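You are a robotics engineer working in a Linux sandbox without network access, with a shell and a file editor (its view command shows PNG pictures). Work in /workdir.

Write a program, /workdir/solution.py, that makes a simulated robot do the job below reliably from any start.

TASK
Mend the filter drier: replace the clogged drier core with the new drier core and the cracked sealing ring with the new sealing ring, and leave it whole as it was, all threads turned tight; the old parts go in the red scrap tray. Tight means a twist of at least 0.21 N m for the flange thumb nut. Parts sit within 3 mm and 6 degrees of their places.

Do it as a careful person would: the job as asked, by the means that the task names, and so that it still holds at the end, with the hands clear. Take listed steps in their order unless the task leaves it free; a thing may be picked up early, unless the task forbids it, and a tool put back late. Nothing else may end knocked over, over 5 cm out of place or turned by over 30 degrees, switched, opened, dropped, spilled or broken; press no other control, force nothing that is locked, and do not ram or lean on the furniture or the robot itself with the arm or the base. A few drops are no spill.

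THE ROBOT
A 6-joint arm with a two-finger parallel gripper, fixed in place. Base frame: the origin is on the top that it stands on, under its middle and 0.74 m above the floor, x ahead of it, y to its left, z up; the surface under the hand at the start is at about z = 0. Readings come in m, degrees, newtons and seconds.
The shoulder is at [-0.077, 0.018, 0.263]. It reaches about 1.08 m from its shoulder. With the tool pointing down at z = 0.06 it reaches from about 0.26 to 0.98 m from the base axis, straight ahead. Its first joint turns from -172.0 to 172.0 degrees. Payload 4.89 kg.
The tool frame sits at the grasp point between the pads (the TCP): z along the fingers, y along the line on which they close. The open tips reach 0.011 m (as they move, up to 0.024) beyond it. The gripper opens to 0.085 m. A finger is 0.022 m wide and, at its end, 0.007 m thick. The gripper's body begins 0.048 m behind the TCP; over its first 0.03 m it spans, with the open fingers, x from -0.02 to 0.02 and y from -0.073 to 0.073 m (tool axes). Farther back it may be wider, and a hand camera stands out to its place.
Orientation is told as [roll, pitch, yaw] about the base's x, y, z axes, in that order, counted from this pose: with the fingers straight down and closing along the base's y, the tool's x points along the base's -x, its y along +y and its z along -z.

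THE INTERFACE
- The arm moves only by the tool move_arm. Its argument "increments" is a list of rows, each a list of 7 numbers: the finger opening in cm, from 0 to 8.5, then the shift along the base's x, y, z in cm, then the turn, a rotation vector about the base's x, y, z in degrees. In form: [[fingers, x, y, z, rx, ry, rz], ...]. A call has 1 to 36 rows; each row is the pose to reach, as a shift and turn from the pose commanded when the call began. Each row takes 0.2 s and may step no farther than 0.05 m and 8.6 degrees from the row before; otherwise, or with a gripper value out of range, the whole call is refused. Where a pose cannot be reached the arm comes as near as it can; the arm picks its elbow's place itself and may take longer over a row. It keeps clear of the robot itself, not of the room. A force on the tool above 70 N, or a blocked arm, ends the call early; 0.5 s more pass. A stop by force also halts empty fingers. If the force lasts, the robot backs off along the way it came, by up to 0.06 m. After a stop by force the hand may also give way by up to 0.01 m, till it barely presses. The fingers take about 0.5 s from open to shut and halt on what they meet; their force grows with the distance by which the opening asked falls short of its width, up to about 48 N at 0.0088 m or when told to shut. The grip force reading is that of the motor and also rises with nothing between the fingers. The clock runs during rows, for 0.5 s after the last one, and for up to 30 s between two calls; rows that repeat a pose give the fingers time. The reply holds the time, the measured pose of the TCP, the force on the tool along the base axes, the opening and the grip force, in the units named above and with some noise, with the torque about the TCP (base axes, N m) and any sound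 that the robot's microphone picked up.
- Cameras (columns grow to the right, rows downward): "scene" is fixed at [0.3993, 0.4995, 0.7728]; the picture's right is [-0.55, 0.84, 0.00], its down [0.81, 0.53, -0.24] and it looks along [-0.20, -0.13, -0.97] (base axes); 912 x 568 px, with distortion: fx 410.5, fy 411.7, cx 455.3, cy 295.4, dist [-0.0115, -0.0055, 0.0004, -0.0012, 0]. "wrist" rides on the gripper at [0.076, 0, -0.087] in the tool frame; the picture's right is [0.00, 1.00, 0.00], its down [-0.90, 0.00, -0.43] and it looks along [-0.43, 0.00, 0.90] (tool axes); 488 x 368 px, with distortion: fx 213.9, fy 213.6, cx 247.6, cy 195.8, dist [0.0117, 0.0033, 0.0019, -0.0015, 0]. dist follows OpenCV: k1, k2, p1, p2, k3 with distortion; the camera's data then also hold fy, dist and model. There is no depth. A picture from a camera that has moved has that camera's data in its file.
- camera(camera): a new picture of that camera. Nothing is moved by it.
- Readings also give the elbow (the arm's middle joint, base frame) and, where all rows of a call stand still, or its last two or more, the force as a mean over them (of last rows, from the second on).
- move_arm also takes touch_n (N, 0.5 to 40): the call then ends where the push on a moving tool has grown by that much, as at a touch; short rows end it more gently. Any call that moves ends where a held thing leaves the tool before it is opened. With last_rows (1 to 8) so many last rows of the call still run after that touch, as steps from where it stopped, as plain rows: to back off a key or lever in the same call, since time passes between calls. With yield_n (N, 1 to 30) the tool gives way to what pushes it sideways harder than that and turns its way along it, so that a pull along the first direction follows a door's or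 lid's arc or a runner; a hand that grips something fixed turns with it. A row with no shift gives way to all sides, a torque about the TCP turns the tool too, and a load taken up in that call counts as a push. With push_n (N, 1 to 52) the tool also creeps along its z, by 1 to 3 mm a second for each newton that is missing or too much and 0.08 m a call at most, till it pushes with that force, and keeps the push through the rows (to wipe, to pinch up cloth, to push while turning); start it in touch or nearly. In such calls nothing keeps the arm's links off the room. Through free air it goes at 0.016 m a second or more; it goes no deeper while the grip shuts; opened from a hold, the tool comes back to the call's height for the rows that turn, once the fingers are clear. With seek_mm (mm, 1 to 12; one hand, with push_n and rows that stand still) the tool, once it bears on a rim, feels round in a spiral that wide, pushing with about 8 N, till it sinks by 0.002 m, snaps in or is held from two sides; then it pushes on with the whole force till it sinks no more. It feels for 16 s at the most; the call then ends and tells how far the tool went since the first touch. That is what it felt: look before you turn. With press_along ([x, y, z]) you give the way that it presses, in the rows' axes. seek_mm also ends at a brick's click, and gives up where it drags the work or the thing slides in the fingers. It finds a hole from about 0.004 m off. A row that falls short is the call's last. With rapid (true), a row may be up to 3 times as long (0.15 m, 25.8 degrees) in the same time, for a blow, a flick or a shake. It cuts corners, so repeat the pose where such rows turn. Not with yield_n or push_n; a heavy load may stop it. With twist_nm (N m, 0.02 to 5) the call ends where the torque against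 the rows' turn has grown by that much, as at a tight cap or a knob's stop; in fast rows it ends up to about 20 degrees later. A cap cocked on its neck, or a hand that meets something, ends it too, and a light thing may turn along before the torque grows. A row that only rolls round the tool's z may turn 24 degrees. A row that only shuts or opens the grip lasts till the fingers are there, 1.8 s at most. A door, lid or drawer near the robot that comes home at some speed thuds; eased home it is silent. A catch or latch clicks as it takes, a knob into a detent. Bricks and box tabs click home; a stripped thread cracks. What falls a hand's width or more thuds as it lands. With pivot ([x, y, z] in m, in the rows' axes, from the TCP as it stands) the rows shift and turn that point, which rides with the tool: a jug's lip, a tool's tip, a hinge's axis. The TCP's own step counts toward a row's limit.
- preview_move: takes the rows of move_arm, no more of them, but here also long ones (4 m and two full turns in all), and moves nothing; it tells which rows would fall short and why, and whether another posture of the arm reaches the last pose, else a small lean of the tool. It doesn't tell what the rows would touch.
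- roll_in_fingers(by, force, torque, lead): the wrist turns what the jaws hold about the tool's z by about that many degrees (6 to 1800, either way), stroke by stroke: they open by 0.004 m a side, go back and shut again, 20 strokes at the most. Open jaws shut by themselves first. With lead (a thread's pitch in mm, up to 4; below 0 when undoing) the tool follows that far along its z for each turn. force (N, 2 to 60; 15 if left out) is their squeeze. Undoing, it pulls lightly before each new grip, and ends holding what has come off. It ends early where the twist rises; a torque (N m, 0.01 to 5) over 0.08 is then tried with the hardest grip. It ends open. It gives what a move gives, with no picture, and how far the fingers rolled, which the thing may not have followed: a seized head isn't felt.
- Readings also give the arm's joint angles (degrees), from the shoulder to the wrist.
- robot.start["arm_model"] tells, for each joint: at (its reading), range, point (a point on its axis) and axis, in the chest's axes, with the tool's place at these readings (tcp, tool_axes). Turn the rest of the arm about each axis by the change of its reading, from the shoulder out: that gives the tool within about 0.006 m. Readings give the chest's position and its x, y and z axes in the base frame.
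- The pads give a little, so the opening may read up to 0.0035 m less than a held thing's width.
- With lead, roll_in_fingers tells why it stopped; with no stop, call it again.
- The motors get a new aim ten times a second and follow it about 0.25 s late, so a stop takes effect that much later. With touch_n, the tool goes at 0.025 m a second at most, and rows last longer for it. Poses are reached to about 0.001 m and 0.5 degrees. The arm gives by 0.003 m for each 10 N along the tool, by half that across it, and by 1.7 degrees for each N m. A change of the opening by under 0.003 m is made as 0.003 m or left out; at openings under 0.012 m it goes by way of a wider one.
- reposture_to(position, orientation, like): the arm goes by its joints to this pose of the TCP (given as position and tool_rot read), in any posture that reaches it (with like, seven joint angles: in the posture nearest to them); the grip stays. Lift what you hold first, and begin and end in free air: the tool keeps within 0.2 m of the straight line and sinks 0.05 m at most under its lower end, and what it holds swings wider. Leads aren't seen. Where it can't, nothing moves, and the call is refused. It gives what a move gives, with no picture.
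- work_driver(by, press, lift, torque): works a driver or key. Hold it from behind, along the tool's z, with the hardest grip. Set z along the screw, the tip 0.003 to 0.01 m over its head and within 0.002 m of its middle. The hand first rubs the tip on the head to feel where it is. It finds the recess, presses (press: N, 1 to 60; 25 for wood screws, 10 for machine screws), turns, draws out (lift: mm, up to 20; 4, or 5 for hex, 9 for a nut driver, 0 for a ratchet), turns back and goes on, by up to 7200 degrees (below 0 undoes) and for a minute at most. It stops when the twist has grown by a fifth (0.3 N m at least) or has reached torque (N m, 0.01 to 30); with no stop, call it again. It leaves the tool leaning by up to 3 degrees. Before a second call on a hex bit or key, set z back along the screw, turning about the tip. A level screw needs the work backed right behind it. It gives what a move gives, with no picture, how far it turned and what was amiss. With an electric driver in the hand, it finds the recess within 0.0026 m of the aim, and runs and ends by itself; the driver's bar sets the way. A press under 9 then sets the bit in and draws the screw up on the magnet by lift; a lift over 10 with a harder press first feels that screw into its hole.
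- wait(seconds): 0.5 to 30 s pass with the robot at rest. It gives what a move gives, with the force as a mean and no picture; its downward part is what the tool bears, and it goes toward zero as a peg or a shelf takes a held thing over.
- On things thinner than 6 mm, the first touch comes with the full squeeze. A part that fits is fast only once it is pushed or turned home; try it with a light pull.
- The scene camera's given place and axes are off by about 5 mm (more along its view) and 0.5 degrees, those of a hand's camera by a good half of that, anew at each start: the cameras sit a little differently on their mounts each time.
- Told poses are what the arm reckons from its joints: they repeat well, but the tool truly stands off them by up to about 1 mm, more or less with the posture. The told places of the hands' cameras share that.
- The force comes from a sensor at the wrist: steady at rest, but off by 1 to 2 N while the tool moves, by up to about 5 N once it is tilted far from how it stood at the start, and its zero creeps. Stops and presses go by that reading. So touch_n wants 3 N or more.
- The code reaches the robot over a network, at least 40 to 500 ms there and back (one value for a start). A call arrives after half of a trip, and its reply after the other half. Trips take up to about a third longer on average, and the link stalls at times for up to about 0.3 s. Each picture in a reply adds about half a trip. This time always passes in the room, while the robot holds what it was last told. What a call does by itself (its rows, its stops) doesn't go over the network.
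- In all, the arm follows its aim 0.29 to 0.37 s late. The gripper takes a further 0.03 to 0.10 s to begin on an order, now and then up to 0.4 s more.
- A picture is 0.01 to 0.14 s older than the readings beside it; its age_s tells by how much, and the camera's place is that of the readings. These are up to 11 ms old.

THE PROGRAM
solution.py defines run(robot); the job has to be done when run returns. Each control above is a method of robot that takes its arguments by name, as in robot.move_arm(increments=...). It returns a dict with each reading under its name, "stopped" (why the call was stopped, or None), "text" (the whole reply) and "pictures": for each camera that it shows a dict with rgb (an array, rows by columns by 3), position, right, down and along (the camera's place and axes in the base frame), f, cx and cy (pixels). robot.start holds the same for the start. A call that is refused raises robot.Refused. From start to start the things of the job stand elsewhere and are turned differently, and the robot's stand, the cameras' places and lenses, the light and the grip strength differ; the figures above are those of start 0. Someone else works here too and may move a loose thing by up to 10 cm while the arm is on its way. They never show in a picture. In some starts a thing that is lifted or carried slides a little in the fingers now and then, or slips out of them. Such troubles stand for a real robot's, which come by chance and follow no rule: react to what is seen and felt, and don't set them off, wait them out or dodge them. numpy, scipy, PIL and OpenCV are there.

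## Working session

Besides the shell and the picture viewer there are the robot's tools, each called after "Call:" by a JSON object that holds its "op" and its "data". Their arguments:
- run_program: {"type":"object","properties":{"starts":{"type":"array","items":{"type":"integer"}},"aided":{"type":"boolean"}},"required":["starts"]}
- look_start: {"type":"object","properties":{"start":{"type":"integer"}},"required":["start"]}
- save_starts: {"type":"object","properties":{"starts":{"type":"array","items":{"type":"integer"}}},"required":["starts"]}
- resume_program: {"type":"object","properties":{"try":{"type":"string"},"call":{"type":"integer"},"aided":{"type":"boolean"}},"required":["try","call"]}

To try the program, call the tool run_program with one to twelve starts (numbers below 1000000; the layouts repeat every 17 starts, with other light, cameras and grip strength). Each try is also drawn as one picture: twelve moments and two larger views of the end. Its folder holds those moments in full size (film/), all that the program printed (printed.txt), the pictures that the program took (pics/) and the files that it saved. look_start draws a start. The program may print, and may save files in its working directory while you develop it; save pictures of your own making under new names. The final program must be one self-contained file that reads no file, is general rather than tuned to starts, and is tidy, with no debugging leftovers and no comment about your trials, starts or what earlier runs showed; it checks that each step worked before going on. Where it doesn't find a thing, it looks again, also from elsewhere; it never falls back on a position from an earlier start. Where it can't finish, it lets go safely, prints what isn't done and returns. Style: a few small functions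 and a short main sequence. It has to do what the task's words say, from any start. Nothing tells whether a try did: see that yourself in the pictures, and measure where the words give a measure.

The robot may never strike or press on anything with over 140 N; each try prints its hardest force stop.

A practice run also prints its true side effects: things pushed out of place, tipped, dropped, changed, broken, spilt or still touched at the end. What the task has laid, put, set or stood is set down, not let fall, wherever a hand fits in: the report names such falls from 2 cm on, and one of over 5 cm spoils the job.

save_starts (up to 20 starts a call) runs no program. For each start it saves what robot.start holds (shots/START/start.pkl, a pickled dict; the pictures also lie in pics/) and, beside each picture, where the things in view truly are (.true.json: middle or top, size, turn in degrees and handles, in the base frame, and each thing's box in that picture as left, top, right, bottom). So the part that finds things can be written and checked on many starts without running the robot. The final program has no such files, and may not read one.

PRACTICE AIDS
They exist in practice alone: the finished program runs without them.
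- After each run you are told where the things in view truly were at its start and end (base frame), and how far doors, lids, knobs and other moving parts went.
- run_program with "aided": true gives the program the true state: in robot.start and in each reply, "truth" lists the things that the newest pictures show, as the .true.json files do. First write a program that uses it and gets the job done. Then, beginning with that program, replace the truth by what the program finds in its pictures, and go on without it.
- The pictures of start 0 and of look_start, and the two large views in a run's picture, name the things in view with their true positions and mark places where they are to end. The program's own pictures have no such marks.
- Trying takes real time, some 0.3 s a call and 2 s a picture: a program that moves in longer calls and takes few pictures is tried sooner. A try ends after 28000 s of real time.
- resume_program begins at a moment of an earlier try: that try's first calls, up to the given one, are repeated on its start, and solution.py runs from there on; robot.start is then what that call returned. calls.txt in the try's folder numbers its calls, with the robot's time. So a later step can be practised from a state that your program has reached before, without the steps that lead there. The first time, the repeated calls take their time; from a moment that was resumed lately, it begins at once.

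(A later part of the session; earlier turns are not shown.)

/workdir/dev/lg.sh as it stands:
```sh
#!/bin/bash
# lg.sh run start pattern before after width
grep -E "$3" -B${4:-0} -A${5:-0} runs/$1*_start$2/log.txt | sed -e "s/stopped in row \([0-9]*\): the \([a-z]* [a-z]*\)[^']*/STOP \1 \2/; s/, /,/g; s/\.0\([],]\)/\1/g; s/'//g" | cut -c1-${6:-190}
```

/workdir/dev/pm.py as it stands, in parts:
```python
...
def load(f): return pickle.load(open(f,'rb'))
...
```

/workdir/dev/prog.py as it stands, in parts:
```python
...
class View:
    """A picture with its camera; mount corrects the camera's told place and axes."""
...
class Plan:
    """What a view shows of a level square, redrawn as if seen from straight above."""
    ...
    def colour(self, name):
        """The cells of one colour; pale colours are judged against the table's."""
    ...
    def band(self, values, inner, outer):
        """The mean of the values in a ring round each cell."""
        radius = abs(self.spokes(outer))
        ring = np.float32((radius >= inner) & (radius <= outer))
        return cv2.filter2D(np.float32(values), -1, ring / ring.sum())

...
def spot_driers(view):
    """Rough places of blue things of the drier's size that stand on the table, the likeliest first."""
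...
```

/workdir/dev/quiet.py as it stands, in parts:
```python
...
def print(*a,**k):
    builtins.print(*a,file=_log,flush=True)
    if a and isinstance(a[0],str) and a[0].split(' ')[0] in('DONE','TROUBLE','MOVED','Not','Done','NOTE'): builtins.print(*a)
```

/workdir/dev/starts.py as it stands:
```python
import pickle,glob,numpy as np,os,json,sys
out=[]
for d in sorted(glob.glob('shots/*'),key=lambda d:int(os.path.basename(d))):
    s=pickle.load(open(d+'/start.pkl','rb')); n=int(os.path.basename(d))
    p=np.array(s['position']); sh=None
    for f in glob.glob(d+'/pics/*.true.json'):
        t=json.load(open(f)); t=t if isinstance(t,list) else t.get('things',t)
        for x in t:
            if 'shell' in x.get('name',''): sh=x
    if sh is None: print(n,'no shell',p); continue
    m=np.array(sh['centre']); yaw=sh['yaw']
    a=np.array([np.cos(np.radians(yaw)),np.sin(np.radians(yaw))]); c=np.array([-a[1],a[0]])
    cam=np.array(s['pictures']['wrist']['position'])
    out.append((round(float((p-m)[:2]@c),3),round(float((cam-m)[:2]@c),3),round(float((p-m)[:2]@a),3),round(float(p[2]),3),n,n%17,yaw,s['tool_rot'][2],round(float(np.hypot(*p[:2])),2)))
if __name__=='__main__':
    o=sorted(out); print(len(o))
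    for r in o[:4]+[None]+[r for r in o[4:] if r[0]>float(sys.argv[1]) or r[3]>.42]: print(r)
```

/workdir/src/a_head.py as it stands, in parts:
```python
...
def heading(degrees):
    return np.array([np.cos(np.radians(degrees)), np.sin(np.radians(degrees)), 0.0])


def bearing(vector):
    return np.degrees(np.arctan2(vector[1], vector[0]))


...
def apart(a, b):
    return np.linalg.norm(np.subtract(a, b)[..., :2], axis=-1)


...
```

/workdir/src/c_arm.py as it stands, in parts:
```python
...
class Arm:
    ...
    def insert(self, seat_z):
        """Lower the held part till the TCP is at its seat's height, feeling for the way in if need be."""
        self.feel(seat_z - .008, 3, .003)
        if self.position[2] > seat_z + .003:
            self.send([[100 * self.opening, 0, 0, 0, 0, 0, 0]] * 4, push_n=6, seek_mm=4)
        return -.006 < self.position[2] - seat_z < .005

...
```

Call:
{"op": "run_program", "data": {"starts": [306,307,102,426,455,416,104,423,310,300], "aided": true}}

```text
start 306: the program ran to its end; ended at 1003 s after 282 calls; force stops 0; side effects: none; picture: runs/041_start306/film.png
truly, at the start (base frame, m): new drier core middle [0.262, 0.361, 0.038], turned 111.0 degrees; new sealing ring middle [0.019, 0.611, 0.004], turned 176.0 degrees; drier shell middle [0.17, 0.59, 0.103], turned 90.0 degrees; flange thumb nut middle [0.17, 0.534, 0.058], turned 90.0 degrees; flange thumb nut middle [0.17, 0.646, 0.058], turned 90.0 degrees; scrap top [0.17, 0.85, 0.004], turned 90.0 degrees; drier leaflet middle [-0.194, 0.59, 0.243], turned 90.0 degrees
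truly, at the end (base frame, m): drier shell middle [0.17, 0.591, 0.103], turned 90.0 degrees; flange thumb nut middle [0.17, 0.534, 0.058], turned -52.0 degrees; flange thumb nut middle [0.17, 0.646, 0.058], turned -65.0 degrees; clogged drier core middle [0.172, 0.885, 0.042], turned 90.0 degrees; cracked sealing ring middle [0.172, 0.812, 0.008], turned 90.0 degrees; scrap top [0.17, 0.85, 0.004], turned 90.0 degrees; drier leaflet middle [-0.194, 0.59, 0.243], turned 90.0 degrees; red scrap tray middle [0.17, 0.85, 0.015], turned 90.0 degrees
Done: the drier is mended and the old parts are in the scrap tray.

start 307: the program ran to its end; ended at 930 s after 288 calls; force stops 0; side effects: none; picture: runs/041_start307/film.png
truly, at the start (base frame, m): new drier core middle [0.113, 0.394, 0.038], turned 25.0 degrees; new sealing ring middle [0.175, 0.665, 0.004], turned 100.0 degrees; drier shell middle [0.22, 0.54, 0.103], turned 90.0 degrees; flange thumb nut middle [0.22, 0.484, 0.058], turned 90.0 degrees; flange thumb nut middle [0.22, 0.596, 0.058], turned 90.0 degrees; scrap top [0.22, 0.8, 0.004], turned 90.0 degrees; drier leaflet middle [-0.144, 0.54, 0.243], turned 90.0 degrees
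truly, at the end (base frame, m): drier shell middle [0.22, 0.541, 0.103], turned 91.0 degrees; flange thumb nut middle [0.22, 0.484, 0.058], turned -78.0 degrees; flange thumb nut middle [0.22, 0.596, 0.058], turned -60.0 degrees; clogged drier core middle [0.219, 0.838, 0.042], turned 90.0 degrees; cracked sealing ring middle [0.221, 0.761, 0.008], turned 90.0 degrees; scrap top [0.22, 0.8, 0.004], turned 90.0 degrees; drier leaflet middle [-0.144, 0.54, 0.243], turned 90.0 degrees; red scrap tray middle [0.22, 0.8, 0.015], turned 90.0 degrees
Done: the drier is mended and the old parts are in the scrap tray.

start 102: the program ran to its end; ended at 1014 s after 289 calls; force stops 0; side effects: none; picture: runs/041_start102/film.png
truly, at the start (base frame, m): new drier core middle [0.262, 0.361, 0.038], turned 111.0 degrees; new sealing ring middle [0.019, 0.611, 0.004], turned 176.0 degrees; drier shell middle [0.17, 0.59, 0.103], turned 90.0 degrees; flange thumb nut middle [0.17, 0.534, 0.058], turned 90.0 degrees; flange thumb nut middle [0.17, 0.646, 0.058], turned 90.0 degrees; scrap top [0.17, 0.85, 0.004], turned 90.0 degrees; drier leaflet middle [-0.194, 0.59, 0.243], turned 90.0 degrees
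truly, at the end (base frame, m): drier shell middle [0.17, 0.591, 0.103], turned 90.0 degrees; flange thumb nut middle [0.17, 0.534, 0.058], turned -77.0 degrees; flange thumb nut middle [0.17, 0.646, 0.058], turned -64.0 degrees; clogged drier core middle [0.169, 0.887, 0.042], turned 90.0 degrees; cracked sealing ring middle [0.169, 0.812, 0.008], turned 90.0 degrees; scrap top [0.17, 0.85, 0.004], turned 90.0 degrees; drier leaflet middle [-0.194, 0.59, 0.243], turned 90.0 degrees; red scrap tray middle [0.17, 0.85, 0.015], turned 90.0 degrees
Done: the drier is mended and the old parts are in the scrap tray.

start 426: the program ran to its end; ended at 951 s after 289 calls; force stops 0; side effects: none; picture: runs/041_start426/film.png
truly, at the start (base frame, m): new drier core middle [0.113, 0.394, 0.038], turned 25.0 degrees; new sealing ring middle [0.175, 0.665, 0.004], turned 100.0 degrees; drier shell middle [0.22, 0.54, 0.103], turned 90.0 degrees; flange thumb nut middle [0.22, 0.484, 0.058], turned 90.0 degrees; flange thumb nut middle [0.22, 0.596, 0.058], turned 90.0 degrees; scrap top [0.22, 0.8, 0.004], turned 90.0 degrees; drier leaflet middle [-0.144, 0.54, 0.243], turned 90.0 degrees
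truly, at the end (base frame, m): drier shell middle [0.22, 0.54, 0.103], turned 90.0 degrees; flange thumb nut middle [0.22, 0.484, 0.058], turned -33.0 degrees; flange thumb nut middle [0.22, 0.596, 0.058], turned -52.0 degrees; clogged drier core middle [0.224, 0.838, 0.042], turned 90.0 degrees; cracked sealing ring middle [0.218, 0.764, 0.008], turned 90.0 degrees; scrap top [0.22, 0.8, 0.004], turned 90.0 degrees; drier leaflet middle [-0.144, 0.54, 0.243], turned 90.0 degrees; red scrap tray middle [0.22, 0.8, 0.015], turned 90.0 degrees
Done: the drier is mended and the old parts are in the scrap tray.

start 455: the program ran to its end; ended at 38 s after 55 calls; force stops 0; side effects: none; picture: runs/041_start455/film.png
truly, at the start (base frame, m): new drier core middle [0.271, -0.395, 0.038], turned -151.0 degrees; new sealing ring middle [0.111, -0.59, 0.004], turned 173.0 degrees; drier shell middle [0.28, -0.59, 0.103], turned -90.0 degrees; flange thumb nut middle [0.28, -0.534, 0.058], turned -90.0 degrees; flange thumb nut middle [0.28, -0.646, 0.058], turned -90.0 degrees; scrap top [0.28, -0.85, 0.004], turned -90.0 degrees
truly, at the end (base frame, m): new drier core middle [0.271, -0.395, 0.038], turned -151.0 degrees; new sealing ring middle [0.111, -0.59, 0.004], turned 173.0 degrees; drier shell middle [0.28, -0.59, 0.103], turned -90.0 degrees; flange thumb nut middle [0.28, -0.534, 0.058], turned -90.0 degrees; flange thumb nut middle [0.28, -0.646, 0.058], turned -90.0 degrees; scrap top [0.28, -0.85, 0.004], turned -90.0 degrees
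Looking elsewhere: the hand did not get to [ 0.305 -0.591  0.2  ].
Looking elsewhere: the hand did not get to [ 0.305 -0.591  0.2  ].
Looking elsewhere: the hand did not get to [ 0.305 -0.591  0.2  ].
Not done (the drier is not to be seen): take the near nut off, take the far nut off, take the shell off, scrap the clogged core, scrap the cracked ring, fit the new ring, fit the new core, fit the shell, tighten the far nut, tighten the near nut.

start 416: the program ran to its end; ended at 1112 s after 330 calls; force stops 0; side effects: none; picture: runs/041_start416/film.png
truly, at the start (base frame, m): new drier core middle [0.299, 0.362, 0.038], turned 174.0 degrees; new sealing ring middle [0.071, 0.396, 0.004], turned -91.0 degrees; drier shell middle [0.22, 0.54, 0.103], turned 90.0 degrees; flange thumb nut middle [0.22, 0.484, 0.058], turned 90.0 degrees; flange thumb nut middle [0.22, 0.596, 0.058], turned 90.0 degrees; scrap top [0.22, 0.8, 0.004], turned 90.0 degrees
truly, at the end (base frame, m): drier shell middle [0.22, 0.54, 0.103], turned 90.0 degrees; flange thumb nut middle [0.22, 0.484, 0.058], turned -77.0 degrees; flange thumb nut middle [0.22, 0.596, 0.058], turned -71.0 degrees; clogged drier core middle [0.22, 0.838, 0.042], turned 90.0 degrees; cracked sealing ring middle [0.219, 0.761, 0.008], turned 90.0 degrees; scrap top [0.22, 0.8, 0.004], turned 90.0 degrees; drier leaflet middle [-0.14, 0.542, 0.243], turned 92.0 degrees; red scrap tray middle [0.22, 0.8, 0.015], turned 90.0 degrees
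Looking elsewhere: something is in the way.
Trying again: the new ring has moved.
Done: the drier is mended and the old parts are in the scrap tray.

start 104: the program ran to its end; ended at 1305 s after 486 calls; force stops 0; side effects: none; picture: runs/041_start104/film.png
truly, at the start (base frame, m): new drier core middle [0.11, 0.72, 0.038], turned 1.0 degrees; new sealing ring middle [0.31, 0.449, 0.004], turned -85.0 degrees; drier shell middle [0.22, 0.59, 0.103], turned 90.0 degrees; flange thumb nut middle [0.22, 0.534, 0.058], turned 90.0 degrees; flange thumb nut middle [0.22, 0.646, 0.058], turned 90.0 degrees; scrap top [0.22, 0.85, 0.004], turned 90.0 degrees; drier leaflet middle [-0.144, 0.59, 0.243], turned 90.0 degrees
truly, at the end (base frame, m): drier shell middle [0.22, 0.59, 0.103], turned 90.0 degrees; flange thumb nut middle [0.22, 0.534, 0.058], turned -77.0 degrees; flange thumb nut middle [0.22, 0.646, 0.058], turned -145.0 degrees; clogged drier core middle [0.224, 0.89, 0.042], turned 90.0 degrees; cracked sealing ring middle [0.217, 0.814, 0.008], turned 90.0 degrees; scrap top [0.22, 0.85, 0.004], turned 90.0 degrees; drier leaflet middle [-0.144, 0.59, 0.243], turned 90.0 degrees; red scrap tray middle [0.22, 0.85, 0.015], turned 90.0 degrees
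Trying again: the thumb nut slipped.
Trying again: the thumb nut had to be stood up.
Trying again: the thumb nut had to be stood up.
Trying again: the thumb nut had to be stood up.
Trying again: the thumb nut slipped.
Done: the drier is mended and the old parts are in the scrap tray.

start 423: the program ran to its end; ended at 998 s after 287 calls; force stops 0; side effects: none; picture: runs/041_start423/film.png
truly, at the start (base frame, m): new drier core middle [0.354, 0.277, 0.038], turned 43.0 degrees; new sealing ring middle [0.269, 0.319, 0.004], turned 20.0 degrees; drier shell middle [0.502, 0.332, 0.103], turned 45.0 degrees; flange thumb nut middle [0.462, 0.293, 0.058], turned 45.0 degrees; flange thumb nut middle [0.542, 0.372, 0.058], turned 45.0 degrees; scrap top [0.686, 0.516, 0.004], turned 45.0 degrees; drier leaflet middle [0.245, 0.59, 0.243], turned 45.0 degrees
truly, at the end (base frame, m): drier shell middle [0.503, 0.333, 0.103], turned 45.0 degrees; flange thumb nut middle [0.462, 0.293, 0.058], turned -120.0 degrees; flange thumb nut middle [0.542, 0.372, 0.058], turned -107.0 degrees; clogged drier core middle [0.714, 0.544, 0.042], turned 45.0 degrees; cracked sealing ring middle [0.659, 0.492, 0.008], turned 45.0 degrees; scrap top [0.686, 0.516, 0.004], turned 45.0 degrees; drier leaflet middle [0.245, 0.59, 0.243], turned 45.0 degrees; red scrap tray middle [0.686, 0.516, 0.015], turned 45.0 degrees
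Done: the drier is mended and the old parts are in the scrap tray.

start 310: the program ran to its end; ended at 1126 s after 340 calls; force stops 0; side effects: none; picture: runs/041_start310/film.png
truly, at the start (base frame, m): new drier core middle [0.558, -0.041, 0.038], turned 5.0 degrees; new sealing ring middle [0.541, -0.275, 0.004], turned 27.0 degrees; drier shell middle [0.615, -0.219, 0.103], turned -45.0 degrees; flange thumb nut middle [0.576, -0.179, 0.058], turned -45.0 degrees; flange thumb nut middle [0.655, -0.259, 0.058], turned -45.0 degrees; cracked sealing ring middle [0.615, -0.219, 0.04], turned -45.0 degrees; scrap top [0.799, -0.403, 0.004], turned -45.0 degrees
truly, at the end (base frame, m): new sealing ring middle [0.616, -0.219, 0.04], turned 27.0 degrees; drier shell middle [0.615, -0.219, 0.103], turned -45.0 degrees; flange thumb nut middle [0.576, -0.179, 0.058], turned 149.0 degrees; flange thumb nut middle [0.655, -0.259, 0.058], turned 99.0 degrees; clogged drier core middle [0.827, -0.43, 0.042], turned -56.0 degrees; cracked sealing ring middle [0.773, -0.377, 0.008], turned -45.0 degrees; scrap top [0.799, -0.403, 0.004], turned -45.0 degrees; drier leaflet middle [0.872, 0.038, 0.243], turned -45.0 degrees; red scrap tray middle [0.799, -0.403, 0.015], turned -45.0 degrees
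Trying again: the shell slipped.
Trying again: the shell does not go onto its studs.
Done: the drier is mended and the old parts are in the scrap tray.

start 300: the program ran to its end; ended at 977 s after 297 calls; force stops 0; side effects: none; picture: runs/041_start300/film.png
truly, at the start (base frame, m): new drier core middle [0.449, 0.035, 0.038], turned -163.0 degrees; new sealing ring middle [0.517, -0.395, 0.004], turned 1.0 degrees; drier shell middle [0.615, -0.219, 0.103], turned -45.0 degrees; flange thumb nut middle [0.576, -0.179, 0.058], turned -45.0 degrees; flange thumb nut middle [0.655, -0.259, 0.058], turned -45.0 degrees; scrap top [0.799, -0.403, 0.004], turned -45.0 degrees; drier leaflet middle [0.872, 0.038, 0.243], turned -45.0 degrees
truly, at the end (base frame, m): drier shell middle [0.615, -0.219, 0.103], turned -45.0 degrees; flange thumb nut middle [0.576, -0.179, 0.058], turned 147.0 degrees; flange thumb nut middle [0.655, -0.259, 0.058], turned 64.0 degrees; clogged drier core middle [0.826, -0.429, 0.042], turned -45.0 degrees; cracked sealing ring middle [0.771, -0.377, 0.008], turned -45.0 degrees; scrap top [0.799, -0.403, 0.004], turned -45.0 degrees; drier leaflet middle [0.872, 0.038, 0.243], turned -45.0 degrees; red scrap tray middle [0.799, -0.403, 0.015], turned -45.0 degrees
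Done: the drier is mended and the old parts are in the scrap tray.
```

```bash
cd /workdir && head -20 runs/041_start455/log.txt | cut -c1-260; echo; head -40 runs/041_start416/log.txt | cut -c1-220
```

```text
1 SHOT find_drier/find_drier
2 find_drier/find_drier/swing/venture t1 [-280.7, -713.2, 455.3] -0 F [0, 0, 0] Tz -0.01 w85.3 f0  ['out of reach, approached as far as the arm can: row 1 (row 1: the arm would meet the robot']
3 SHOT find_drier/find_drier
4 find_drier/find_drier/measure_drier/swing/venture t2 [-280.7, -713.2, 455.3] -0 F [0, 0, 0] Tz 0.0 w85.3 f0  ['out of reach, approached as far as the arm can: row 1 (row 1: the arm would meet the robot']
5 find_drier/find_drier/measure_drier/swing/venture t3 [-280.7, -713.2, 455.3] -0 F [0, 0, -1] Tz 0.01 w85.3 f0  ['out of reach, approached as far as the arm can: row 1 (row 1: the arm would meet the robot']
6 find_drier/find_drier/measure_drier/swing/venture t4 [-280.7, -713.2, 455.3] -0 F [0, 0, -1] Tz -0.01 w85.3 f0  ['out of reach, approached as far as the arm can: row 1 (row 1: the arm would meet the robot']
7 find_drier/find_drier/measure_drier/swing/venture t5 [-280.7, -713.2, 455.3] -0 F [0, 0, 0] Tz 0.0 w85.3 f0  ['out of reach, approached as far as the arm can: row 1 (row 1: the arm would meet the robot']
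8 find_drier/find_drier/measure_drier/swing/venture t6 [-280.7, -713.2, 455.3] -0 F [0, 0, 0] Tz 0.0 w85.3 f0  ['out of reach, approached as far as the arm can: row 1 (row 1: the arm would meet the robot']
9 find_drier/find_drier/measure_drier/venture t7 [-280.7, -713.2, 455.3] -0 F [0, 1, 0] Tz 0.0 w85.3 f0  ['out of reach, approached as far as the arm can: row 1 (row 1: the arm would meet the robot']
10 SHOT find_drier/find_drier/measure_drier
11 find_drier/find_drier/measure_drier/move t8 [-280.7, -713.2, 455.3] -0 F [0, 0, 0] Tz 0.0 w85.3 f0  ['out of reach, approached as far as the arm can: row 1 (row 1: the arm would meet the robot']
>>> Looking elsewhere: the hand did not get to [ 0.305 -0.591  0.2  ].
12 SHOT find_drier/find_drier
13 find_drier/find_drier/swing/venture t8 [-280.7, -713.2, 455.3] -0 F [0, 0, 0] Tz -0.01 w85.3 f0  ['out of reach, approached as far as the arm can: row 1 (row 1: the arm would meet the robot']
14 find_drier/find_drier/swing/venture t9 [-280.7, -713.2, 455.3] -0 F [0, 0, 0] Tz 0.0 w85.3 f0  ['out of reach, approached as far as the arm can: row 1 (row 1: the arm would meet the robot']
15 find_drier/find_drier/swing/venture t10 [-280.7, -713.2, 455.3] -0 F [0, 0, -1] Tz -0.01 w85.3 f0  ['out of reach, approached as far as the arm can: row 1 (row 1: the arm would meet the robot']
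16 find_drier/find_drier/swing/venture t11 [-280.7, -713.2, 455.3] -0 F [0, 0, 0] Tz 0.0 w85.3 f0  ['out of reach, approached as far as the arm can: row 1 (row 1: the arm would meet the robot']
17 SHOT find_drier/find_drier
18 SHOT find_drier/find_drier
19 find_drier/find_drier/swing/venture t12 [-280.7, -713.2, 455.3] -0 F [0, 0, 0] Tz -0.01 w85.3 f0  ['out of reach, approached as far as the arm can: row 1 (row 1: the arm would meet the robot']

1 SHOT find_drier/find_drier
2 find_drier/find_drier/swing/venture t8 [431.3, 373.0, 527.1] 0 F [0, 0, -1] Tz -0.01 w85.3 f0  
3 SHOT find_drier/find_drier
4 find_drier/find_drier/measure_drier/swing/venture t9 [431.3, 373.0, 527.1] 0 F [0, 0, -1] Tz -0.01 w85.3 f0  
5 find_drier/find_drier/measure_drier/swing/venture t14 [344.0, 442.8, 527.9] 0 F [1, 0, 0] Tz 0.0 w85.3 f0  
6 find_drier/find_drier/measure_drier/swing/venture t20 [244.3, 493.0, 526.4] 0 F [1, 0, 0] Tz 0.01 w85.3 f0  
7 find_drier/find_drier/measure_drier/swing/venture t25 [135.9, 520.7, 527.3] 0 F [0, 0, 0] Tz 0.0 w85.3 f0  
8 find_drier/find_drier/measure_drier/swing/venture t30 [24.6, 525.2, 527.0] 0 F [1, 0, 0] Tz 0.0 w85.3 f0  
9 find_drier/find_drier/measure_drier/swing/venture t36 [-86.0, 505.5, 527.4] 0 F [0, 0, 0] Tz 0.0 w85.3 f0  
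10 find_drier/find_drier/measure_drier/venture t41 [-152.0, 592.4, 473.5] 93 F [0, 0, 0] Tz 0.0 w85.3 f0  
11 find_drier/find_drier/measure_drier/venture t46 [-203.6, 662.0, 431.7] 168 F [0, 0, 0] Tz -0.01 w85.3 f0  ['stopped in row 11: the force on the tool changed by as much as was asked; the commanded po']
12 find_drier/find_drier/measure_drier/venture t52 [-85.4, 505.8, 527.1] -0 F [0, 0, 0] Tz 0.01 w85.3 f0  
>>> Looking elsewhere: something is in the way.
13 SHOT find_drier/find_drier
14 find_drier/find_drier/swing/venture t53 [-85.7, 505.9, 527.2] -0 F [0, 0, 0] Tz -0.01 w85.3 f0  
15 find_drier/find_drier/swing/venture t59 [38.9, 525.9, 528.0] -0 F [0, 0, 0] Tz 0.0 w85.3 f0  
16 find_drier/find_drier/swing/venture t65 [163.5, 515.4, 527.5] -0 F [0, 0, -1] Tz -0.01 w85.3 f0  
17 find_drier/find_drier/swing/venture t70 [283.2, 476.6, 527.3] -0 F [0, 0, 0] Tz 0.0 w85.3 f0  
18 find_drier/find_drier/swing/venture t76 [389.8, 410.4, 527.5] -0 F [0, 0, 0] Tz -0.01 w85.3 f0  
19 find_drier/find_drier/swing/venture t82 [477.2, 320.3, 527.3] -0 F [0, 0, 0] Tz 0.0 w85.3 f0  
20 find_drier/find_drier/swing/venture t88 [541.4, 213.0, 527.9] -0 F [0, 0, 0] Tz 0.0 w85.3 f0  
21 find_drier/find_drier/swing/venture t94 [577.8, 92.4, 527.2] -0 F [0, 0, 0] Tz -0.01 w85.3 f0  
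22 SHOT find_drier/find_drier
23 find_drier/find_drier/measure_drier/swing/venture t96 [577.8, 92.3, 527.2] -0 F [0, 0, 0] Tz 0.0 w85.3 f0  
24 find_drier/find_drier/measure_drier/swing/venture t101 [546.5, 201.2, 527.2] -0 F [0, 0, 0] Tz 0.0 w85.3 f0  
25 find_drier/find_drier/measure_drier/swing/venture t106 [490.8, 301.0, 527.1] -0 F [1, 0, 0] Tz -0.01 w85.3 f0  
26 find_drier/find_drier/measure_drier/swing/venture t112 [417.1, 386.7, 527.6] -0 F [0, 0, 0] Tz 0.0 w85.3 f0  
27 find_drier/find_drier/measure_drier/swing/venture t117 [325.7, 454.0, 526.8] -0 F [0, 0, 0] Tz 0.0 w85.3 f0  
28 find_drier/find_drier/measure_drier/swing/venture t122 [222.2, 500.2, 527.1] -0 F [0, 0, 0] Tz -0.01 w85.3 f0  
29 find_drier/find_drier/measure_drier/venture t129 [159.3, 560.7, 420.5] 148 F [0, 0, 0] Tz -0.01 w85.3 f0  
30 SHOT find_drier/find_drier/measure_drier
31 find_drier/find_drier/measure_drier/move t131 [180.1, 540.4, 199.8] 180 F [0, 0, 0] Tz 0.0 w85.3 f0  
32 SHOT find_drier/find_drier/measure_drier
33 find_drier/find_drier/measure_drier/move t133 [260.1, 540.4, 200.0] -180 F [0, 0, 0] Tz 0.0 w85.3 f0  
34 SHOT find_drier/find_drier/measure_drier
35 find_drier/find_drier/measure_drier/move t136 [259.8, 540.2, 200.0] 90 F [0, 0, 0] Tz -0.01 w85.3 f0  
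36 find_drier/find_drier/measure_drier/move t140 [260.3, 540.5, 200.7] -0 F [0, 0, 0] Tz -0.02 w85.3 f0  
37 SHOT find_drier/find_drier/measure_drier
38 find_drier/find_drier/measure_drier/move t141 [179.6, 540.6, 199.2] 0 F [1, 0, 0] Tz -0.02 w85.3 f0  
39 SHOT find_drier/find_drier/measure_drier
```

```bash
cd /workdir && python3 - <<'EOF'
import pickle,numpy as np,sys
sys.path.insert(0,'dev'); import prog as P
for n in (455,43,40,129,431,112,416):
    s=pickle.load(open(f'shots/{n}/start.pkl','rb')); print(n,s['position'],s['joint angles'],s['elbow'],np.round(s['pictures']['scene']['position'],2))
for f in ('p001_find_drier','p003_find_drier','p013_find_drier'):
    d=pickle.load(open(f'runs/041_start416/{f}.pkl','rb')); print(f,np.round(P.spot_driers(P.View(d['pic'])),2).tolist())
from PIL import Image
W=Image.new('RGB',(1400,1136))
W.paste(Image.open('shots/43/pics/000_scene.png'),(0,0))
W.paste(Image.fromarray(pickle.load(open('runs/041_start416/p001_find_drier.pkl','rb'))['pic']['rgb']),(0,568))
W.paste(Image.fromarray(pickle.load(open('runs/041_start416/p003_find_drier.pkl','rb'))['pic']['rgb']),(912,568))
W.paste(Image.fromarray(pickle.load(open('runs/041_start306/p003_find_drier.pkl','rb'))['pic']['rgb']),(912,0))
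W.save('m1.png')
EOF
grep -l "would meet" runs/*/log.txt | head -30; grep -h "would meet" runs/*/log.txt | grep -v find_drier | cut -c1-110 | head
```

```text
455 [-0.2846, -0.7218, 0.4465] [-125.1, 50.9, 0.0, 15.3, 66.2, 90.0, -125.0] [-0.124, -0.2741, 0.531] [ 0.22 -0.65  0.77]
43 [-0.2686, -0.7279, 0.4471] [-123.9, 50.3, 0.0, 16.4, 66.7, 90.0, -123.9] [-0.1169, -0.275, 0.5341] [ 0.4  -0.65  0.77]
40 [-0.259, -0.7314, 0.4469] [-123.2, 50.0, 0.0, 17.1, 67.1, 90.0, -123.2] [-0.1122, -0.2761, 0.536] [ 0.4  -0.5   0.77]
129 [-0.2294, -0.7409, 0.4476] [-121.0, 49.1, 0.0, 18.6, 67.7, 90.0, -121.0] [-0.0999, -0.2789, 0.541] [ 0.05 -0.5   0.61]
431 [-0.1235, -0.766, 0.3823] [-113.2, 42.5, 0.0, 40.5, 83.0, 90.0, -113.3] [-0.0471, -0.2661, 0.576] [ 0.22 -0.5   0.77]
112 [-0.1201, -0.7668, 0.3876] [-113.0, 42.5, 0.0, 39.6, 82.2, 90.0, -113.0] [-0.0461, -0.2669, 0.5758] [ 0.05 -0.65  0.77]
416 [0.4314, 0.3728, 0.3675] [30.4, 3.3, 0.0, 98.1, 101.4, 90.0, 30.3] [0.078, 0.0191, 0.687] [0.22 0.65 0.77]
p001_find_drier [[-0.12, -0.39, 0.06], [-0.14, 0.69, 0.06], [0.23, 0.52, 0.06]]
p003_find_drier [[0.24, 0.53, 0.06], [0.33, -0.13, 0.06], [0.57, -0.19, 0.06]]
p013_find_drier [[-0.14, 0.69, 0.06], [0.23, 0.52, 0.06], [-0.12, -0.45, 0.06], [0.01, -0.7, 0.06]]
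runs/016_start40/log.txt
runs/016_start43/log.txt
runs/025_start201/log.txt
runs/028_start201/log.txt
runs/028_start203/log.txt
runs/028_start40/log.txt
runs/032_start11/log.txt
runs/032_start203/log.txt
runs/032_start205/log.txt
runs/032_start37/log.txt
runs/032_start40/log.txt
runs/034_start220/log.txt
runs/034_start227/log.txt
runs/035_start218/log.txt
runs/035_start220/log.txt
runs/035_start232/log.txt
runs/041_start455/log.txt
1 move t 1.0 [-0.247, -0.7284, 0.4442] -0.1 F [-0.8, -0.4, -0.8] Tz -0.01 w 0.0853 0.1  ["out of reach, approa
3 move t 2.2 [-0.2472, -0.7284, 0.4443] 0.0 F [-1.1, -0.4, -1.0] Tz -0.01 w 0.0853 0.0  ["out of reach, approa
4 move t 3.3 [-0.2472, -0.7284, 0.4443] -0.1 F [-0.9, -0.4, -0.8] Tz -0.01 w 0.0853 0.0  ["out of reach, appro
6 move t 5.9 [-0.2472, -0.7284, 0.4442] 0.0 F [-0.9, -0.6, -1.1] Tz -0.01 w 0.0605 0.0  ["out of reach, approa
7 move t 6.9 [-0.2472, -0.7284, 0.4442] 0.0 F [-1.1, -0.6, -0.7] Tz -0.01 w 0.0605 0.0  ["out of reach, approa
9 move t 8.2 [-0.2472, -0.7284, 0.4442] 0.0 F [-0.8, -0.6, -0.7] Tz 0.0 w 0.0605 0.1  ["out of reach, approach
10 move t 9.2 [-0.2472, -0.7284, 0.4442] -0.1 F [-0.9, -0.5, -0.8] Tz -0.01 w 0.0605 0.1  ["out of reach, appr
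12 feel t 10.4 [-0.2472, -0.7284, 0.4442] 0.0 F [-1.0, -0.6, -0.8] Tz -0.01 w 0.0605 0.0  ["out of reach, appr
19 move t 15.0 [-0.2342, -0.7217, 0.4685] -1.6 F [-1.0, -1.3, -0.3] Tz 0.01 w 0.0 35.8  ["out of reach, approa
20 move t 16.1 [-0.2343, -0.7218, 0.4686] -1.6 F [-0.7, -1.3, -0.4] Tz 0.0 w 0.0 36.2  ["out of reach, approac
```

View /workdir/m1.png

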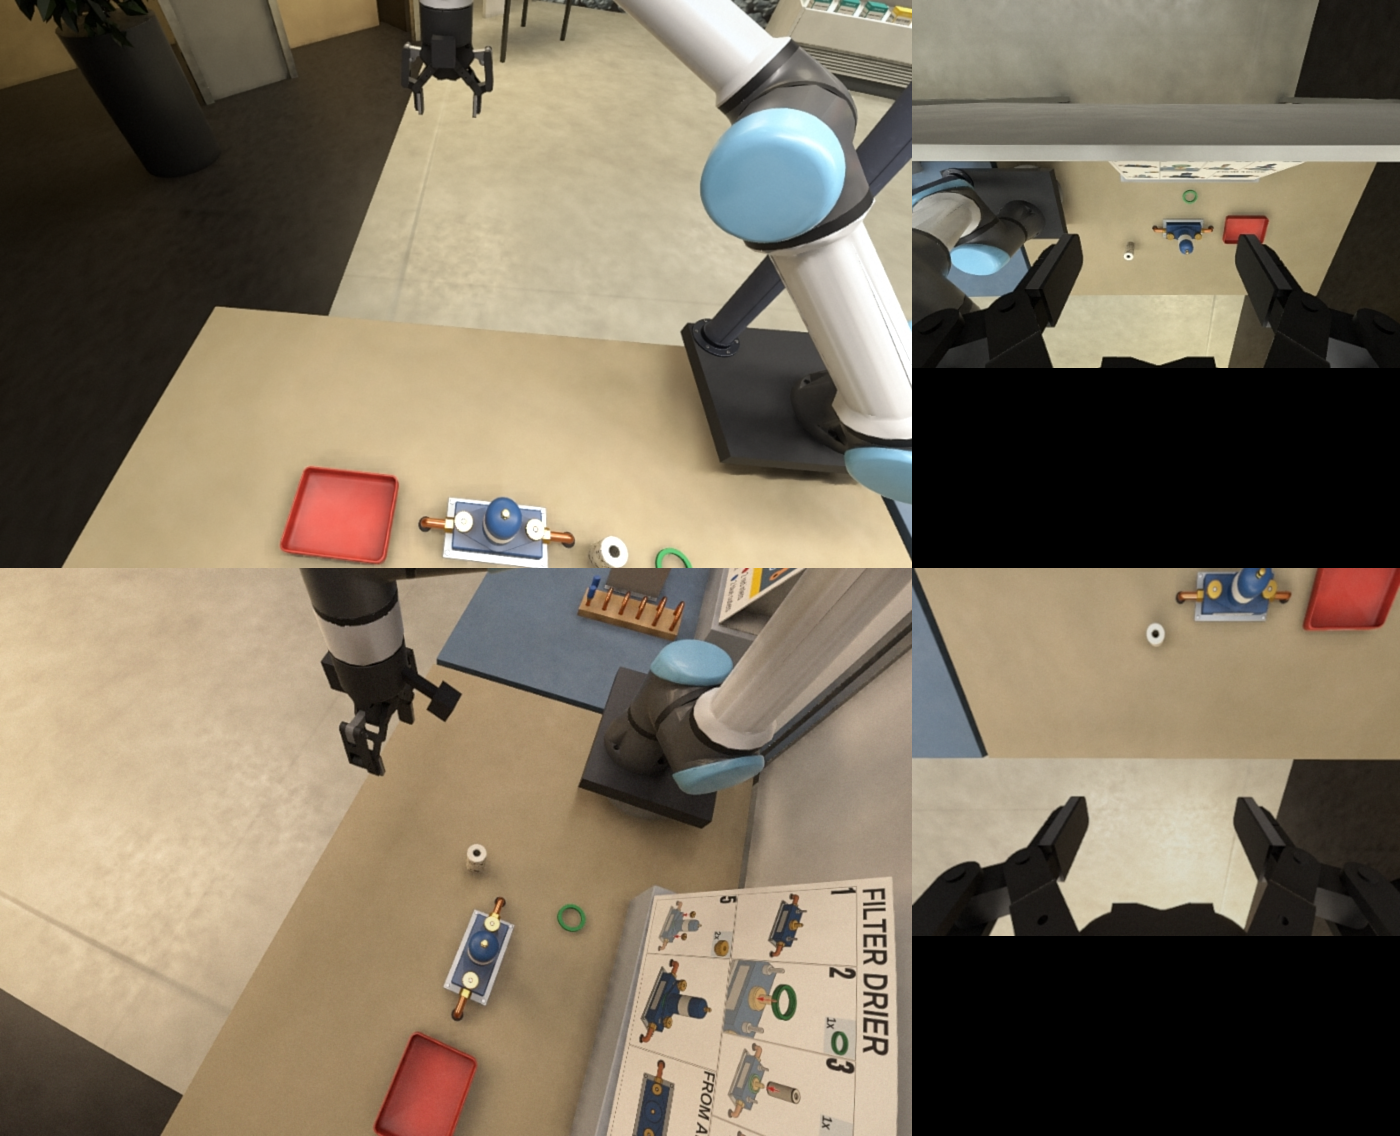

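```bash
cd /workdir && python3 - <<'EOF'
import json
for n in (416,306,7):
  for x in json.load(open(f'shots/{n}/pics/000_scene.true.json')):
    if 'leaflet' in x['name']: print(x)
EOF
cat > dev/guess2.py <<'EOF'
import sys; sys.path.insert(0,'dev'); sys.argv=['x','.2']
import starts,pickle,numpy as np,prog as P,cv2
from scipy import ndimage
from multiprocessing import Pool
cv2.setNumThreads(1)
def f(r):
    s=pickle.load(open(f'shots/{r[4]}/start.pkl','rb')); p=np.array(s['position'])
    a=np.radians(r[6]); A=np.array([np.cos(a),np.sin(a)]); C=np.array([-A[1],A[0]]); m=np.r_[p[:2]-r[0]*C-r[2]*A,0]
    S=[];T=[];T0=[]
    for c in ('scene','wrist'):
        plan=P.Plan(P.View(s['pictures'][c]),.06*P.UP,1.0,.003)
        surround = plan.band(plan.colour("table"), .1, .15) / (plan.band(plan.shown, .1, .15) + .01)
        fill = np.minimum(plan.band(plan.colour("blue"), 0, .06), .6)
        S.append(fill*surround); red=plan.colour('red')
        T.append(np.minimum(plan.band(red,.21,.3)/.04,1)); T0.append(np.minimum(plan.band(red,.15,.35)/.02,1))
    ok=(abs(plan.offset-.62)<.28)&((plan.points-P.BASE_AXIS)@P.heading(P.bearing(p-P.BASE_AXIS))>.2)
    d=P.apart(plan.points,m); res=[]
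    for sc in (S[0]*(1+T0[0]),S[0]*(1+3*T[0]),(S[0]+S[1])*(1+3*np.maximum(*T)),S[0]*(1+3*T[0])+S[1]*(1+3*T[1]),S[0]*(1+T[0])+S[1]*(1+T[1])):
        sc=sc*ok; res.append((sc[d<.08].max()/max(sc[d>.16].max(),.01),sc[d<.08].max(),d.ravel()[sc.argmax()]))
    return r[4],res
with Pool(2) as p: R=p.map(f,starts.out)
for k in range(5):
    o=sorted((round(float(r[k][0]),1),round(float(r[k][1]),2),n) for n,r in R); print(k,o[:7],'err',round(max(r[k][2] for n,r in R),3),'min',round(min(r[k][1] for n,r in R),2))
EOF
python3 dev/guess2.py; sed -n 2,12p runs/041_start306/log.txt | cut -c1-200
```

```text
0 [(1.0, 0.29, 416), (1.5, 0.55, 447), (1.5, 0.66, 422), (2.0, 0.48, 120), (2.3, 0.81, 1), (2.4, 0.62, 426), (2.4, 0.81, 43)] err 0.07 min 0.29
1 [(1.9, 0.57, 416), (2.9, 1.23, 426), (3.0, 1.1, 447), (3.1, 0.96, 120), (3.4, 1.11, 459), (3.5, 1.77, 8), (3.6, 1.39, 127)] err 0.07 min 0.57
2 [(1.3, 1.1, 447), (2.8, 1.77, 8), (2.8, 1.9, 427), (3.7, 3.13, 120), (4.4, 3.03, 121), (4.7, 1.99, 104), (4.8, 3.11, 122)] err 0.062 min 1.1
3 [(1.3, 1.1, 447), (2.7, 1.83, 427), (2.8, 0.83, 416), (2.8, 1.77, 8), (2.9, 1.82, 127), (3.2, 2.22, 121), (3.9, 3.13, 120)] err 0.062 min 0.83
4 [(0.6, 0.55, 447), (1.4, 0.89, 8), (1.4, 0.92, 427), (1.8, 1.13, 127), (1.8, 1.25, 121), (2.3, 1.51, 417), (2.3, 1.54, 115)] err 0.785 min 0.53
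2 find_drier/find_drier/swing/venture t8 [-274.7, 487.6, 685.8] 0 F [0, 0, 0] Tz 0.01 w85.2 f0  
3 SHOT find_drier/find_drier
4 find_drier/find_drier/measure_drier/swing/venture t10 [-274.8, 487.7, 686.0] 0 F [0, 0, 0] Tz 0.0 w85.2 f0  
5 find_drier/find_drier/measure_drier/swing/venture t17 [-138.2, 556.2, 685.3] 0 F [0, 0, 0] Tz -0.01 w85.2 f0  
6 find_drier/find_drier/measure_drier/swing/venture t24 [2.8, 587.6, 685.7] 0 F [0, 0, 0] Tz 0.0 w85.2 f0  ['out of reach, approached as far as the arm can: row 4 (row 4: joint 3 at its end (1 is at '
7 find_drier/find_drier/measure_drier/swing/venture t31 [164.7, 581.5, 685.3] 0 F [1, 0, 0] Tz 0.0 w85.2 f0  
8 find_drier/find_drier/measure_drier/venture t43 [94.2, 627.8, 420.5] 158 F [0, 0, 0] Tz 0.01 w85.2 f0  
9 SHOT find_drier/find_drier/measure_drier
10 find_drier/find_drier/measure_drier/move t46 [131.8, 589.6, 200.2] -180 F [0, 0, 0] Tz 0.02 w85.2 f0  
11 SHOT find_drier/find_drier/measure_drier
12 find_drier/find_drier/measure_drier/move t48 [212.0, 590.5, 200.0] -180 F [0, 0, 0] Tz 0.0 w85.2 f0  Traceback (most recent call last):
  File "<stdin>", line 4, in <module>
TypeError: string indices must be integers, not 'str'
```

```bash
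cd /workdir && python3 - <<'EOF'
import json
for n in (416,7):
  for x in json.load(open(f'shots/{n}/pics/000_scene.true.json'))['things']:
    if 'leaflet' in x['name']: print(x)
EOF
dev/lg.sh 041 104 '>>>|seen|quarter_turn/release|stand_up/grip/fingers' 1 0 170 | sed -n '/slipped/,$p' | grep -v "^--\|SHOT" | head -50; dev/lg.sh 041 310 '>>>' 6 0 170
```

```text
>>> Trying again: the thumb nut slipped.
   seen [(thumb nut,[144,316,0],)] tray [217. 851.   0.] 90 missing []
269 fit_nut/start_nut/pick_up/stand_up/grip/feel t834 [144.5,313.5,26.3] 52 F [1,-1,0] Tz 0.03 w56.1 f0  
270 fit_nut/start_nut/pick_up/stand_up/grip/fingers t835 [144.4,313.4,26.3] 52 F [1,-1,0] Tz 0.02 w27.9 f39 [(nut,[-1,0,-18],180)] 
285 fit_nut/start_nut/pick_up/stand_up/quarter_turn/feel t862 [482.6,386.4,29.2] 30 F [2,1,-1] Tz 0.05 w27.6 f39 [(nut,[4,0,-20],95)] [STOP 6 force on]
286 fit_nut/start_nut/pick_up/stand_up/quarter_turn/release/fingers t864 [482.6,386.4,29.2] 30 F [1,0,-1] Tz 0.04 w47.7 f0 [(nut,[2,0,-20],90)] 
297 fit_nut/start_nut/pick_up/stand_up/quarter_turn/feel t883 [489.5,390,26.3] 30 F [1,0,-1] Tz 0.06 w27.6 f40 [(nut,[-4,0,-19],5)] [STOP 7 force on]
298 fit_nut/start_nut/pick_up/stand_up/quarter_turn/release/fingers t884 [489.5,390.1,26.2] 30 F [1,0,-2] Tz 0.06 w48.0 f0 [(nut,[-4,0,-20],0)] 
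300 fit_nut/start_nut/pick_up/stand_up/quarter_turn/move t887 [489.6,389.7,61.9] 29 F [1,0,-1] Tz 0.01 w48.0 f0 [(nut,[9,0,-54],0)] 
>>> Trying again: the thumb nut had to be stood up.
   seen [(thumb nut,[498,394,0],)] tray [220. 850.   0.] 90 missing []
326 fit_nut/start_nut/pick_up/stand_up/grip/feel t932 [496.8,394.3,26.6] 29 F [1,0,1] Tz 0.02 w56.1 f0 [(nut,[0,0,-19],0)] 
327 fit_nut/start_nut/pick_up/stand_up/grip/fingers t934 [496.7,394.3,26.5] 29 F [1,0,1] Tz 0.02 w27.6 f40 [(nut,[-1,0,-19],0)] 
342 fit_nut/start_nut/pick_up/stand_up/quarter_turn/feel t960 [482.3,386.4,30.4] 30 F [1,0,-1] Tz -0.01 w27.6 f39 [(nut,[5,0,-23],88)] [STOP 6 force on]
343 fit_nut/start_nut/pick_up/stand_up/quarter_turn/release/fingers t961 [482.4,386.4,30.4] 30 F [1,0,-2] Tz 0.01 w47.7 f0 [(nut,[4,1,-23],90)] 
354 fit_nut/start_nut/pick_up/stand_up/quarter_turn/feel t981 [489.9,390.3,26.4] 29 F [1,0,-1] Tz 0.07 w27.6 f40 [(nut,[-1,1,-16],175)] [STOP 7 force on]
355 fit_nut/start_nut/pick_up/stand_up/quarter_turn/release/fingers t983 [489.9,390.2,26.4] 29 F [1,0,-2] Tz 0.08 w48.0 f0  
357 fit_nut/start_nut/pick_up/stand_up/quarter_turn/move t986 [489.9,390.9,61.3] 30 F [1,-1,0] Tz 0.01 w48.0 f0  
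>>> Trying again: the thumb nut had to be stood up.
   seen [(thumb nut,[497,397,0],)] tray [217. 848.   0.] 90 missing []
384 fit_nut/start_nut/pick_up/stand_up/grip/feel t1032 [496.7,395.6,27.4] 30 F [1,-1,0] Tz 0.02 w56.1 f0  
385 fit_nut/start_nut/pick_up/stand_up/grip/fingers t1034 [496.6,395.6,27.4] 30 F [1,0,0] Tz 0.03 w27.9 f40 [(nut,[-1,0,-19],180)] 
400 fit_nut/start_nut/pick_up/stand_up/quarter_turn/feel t1059 [483,386.5,29.3] 30 F [1,1,-1] Tz 0.0 w27.9 f40 [(nut,[3,1,-20],95)] [STOP 6 force on]
401 fit_nut/start_nut/pick_up/stand_up/quarter_turn/release/fingers t1061 [483,386.4,29.3] 30 F [1,0,-2] Tz 0.02 w48.0 f0 [(nut,[2,0,-20],90)] 
412 fit_nut/start_nut/pick_up/stand_up/quarter_turn/feel t1080 [490.2,389.8,26.4] 29 F [1,1,-2] Tz 0.05 w27.6 f40 [(nut,[-3,0,-19],5)] [STOP 7 force on]
413 fit_nut/start_nut/pick_up/stand_up/quarter_turn/release/fingers t1082 [490.2,389.8,26.3] 29 F [1,0,-2] Tz 0.06 w48.0 f0 [(nut,[-4,0,-20],0)] 
415 fit_nut/start_nut/pick_up/stand_up/quarter_turn/move t1084 [489.2,390.1,61.7] 30 F [1,0,-1] Tz 0.01 w48.0 f0 [(nut,[9,0,-54],0)] 
>>> Trying again: the thumb nut had to be stood up.
   seen [(thumb nut,[498,394,0],)] tray [217. 848.   0.] 90 missing []
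440 fit_nut/start_nut/travel/move t1128 [248.1,480.9,120.2] 113 F [1,0,0] Tz 0.01 w0.0 f32  [STOP 8 held thing]
>>> Trying again: the thumb nut slipped.
   seen [(thumb nut,[332,455,0],)] tray [222. 850.   0.] 90 missing []
   seen [] tray [223. 850.   0.] 90 missing []
>>> Done: the drier is mended and the old parts are in the scrap tray.
94 take_shell_off/take/grip_on_drier/travel/move t419 [614.8,-219.8,187.1] -45 F [0,0,1] Tz 0.03 w69.9 f0  
95 take_shell_off/take/grip_on_drier/settle/move t420 [615.6,-218.4,187.6] -45 F [0,0,0] Tz 0.03 w69.9 f0  
96 take_shell_off/take/grip_on_drier/grip/feel t424 [615.6,-218.8,124.7] -45 F [0,0,1] Tz 0.04 w69.9 f0 [(shell,[0,-1,-22],0)] 
97 take_shell_off/take/grip_on_drier/grip/fingers t426 [615.6,-218.9,125] -45 F [0,0,2] Tz 0.01 w51.1 f41 [(shell,[0,0,-22],0)] 
98 take_shell_off/draw_off/feel t428 [615.7,-218.4,150] -45 F [0,1,-5] Tz 0.0 w51.1 f41 [(shell,[-1,0,-22],1)] 
99 take_shell_off/move t429 [615.9,-218.9,214.9] -45 F [0,0,0] Tz 0.0 w0.0 f32  [STOP 4 held thing]
>>> Trying again: the shell slipped.
--
218 fit_shell/travel/rise/move t676 [531.3,-445,228.9] -45 F [0,0,-4] Tz 0.02 w51.1 f40 [(shell,[0,0,-23],1)] 
219 fit_shell/travel/move t678 [615.4,-218.7,229] -45 F [0,0,-5] Tz 0.04 w51.1 f41 [(shell,[-1,0,-23],0)] 
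220 fit_shell/travel/move t680 [614.9,-219.7,210] -45 F [-1,0,-4] Tz 0.05 w51.1 f41 [(shell,[0,1,-23],0)] 
221 fit_shell/feel t683 [615.2,-219.3,150.8] -45 F [0,0,-3] Tz 0.04 w51.1 f40 [(shell,[0,0,-28],0)] 
222 fit_shell/insert/feel t686 [614.8,-219.1,131.6] -45 F [-1,-1,-4] Tz 0.07 w51.1 f41 [(core,[1,1,-48],0),(shell,[0,0,-28],0)] [STOP 9 force on]
223 fit_shell/insert t694 [617.9,-218.7,131.7] -45 F [0,-1,2] Tz 0.07 w51.1 f40 [(core,[-1,-1,-48],0),(shell,[-1,0,-28],1)] [the tool went since the first touch: [0.0026,
>>> Trying again: the shell does not go onto its studs.
--
334 fit_nut/tighten t1117 [575.8,-179.8,80.9] -31 F [-1,0,1] Tz 0.42 w27.8 f41 [(nut,[0,1,-23],0)] 
335 fit_nut/tighten/fingers t1118 [575.8,-179.8,80.9] -32 F [-1,0,1] Tz 0.04 w35.9 f0 [(nut,[0,1,-23],0)] 
336 survey/survey/travel/rise/move t1120 [575.8,-179.8,200.3] -32 F [0,0,0] Tz 0.05 w35.9 f0  
337 survey/survey/travel/move t1123 [594.2,-240.1,329.2] 45 F [-1,0,0] Tz 0.04 w35.9 f0  
338 SHOT survey/survey
   seen [] tray [ 797. -401.    0.] 135 missing []
>>> Done: the drier is mended and the old parts are in the scrap tray.
```

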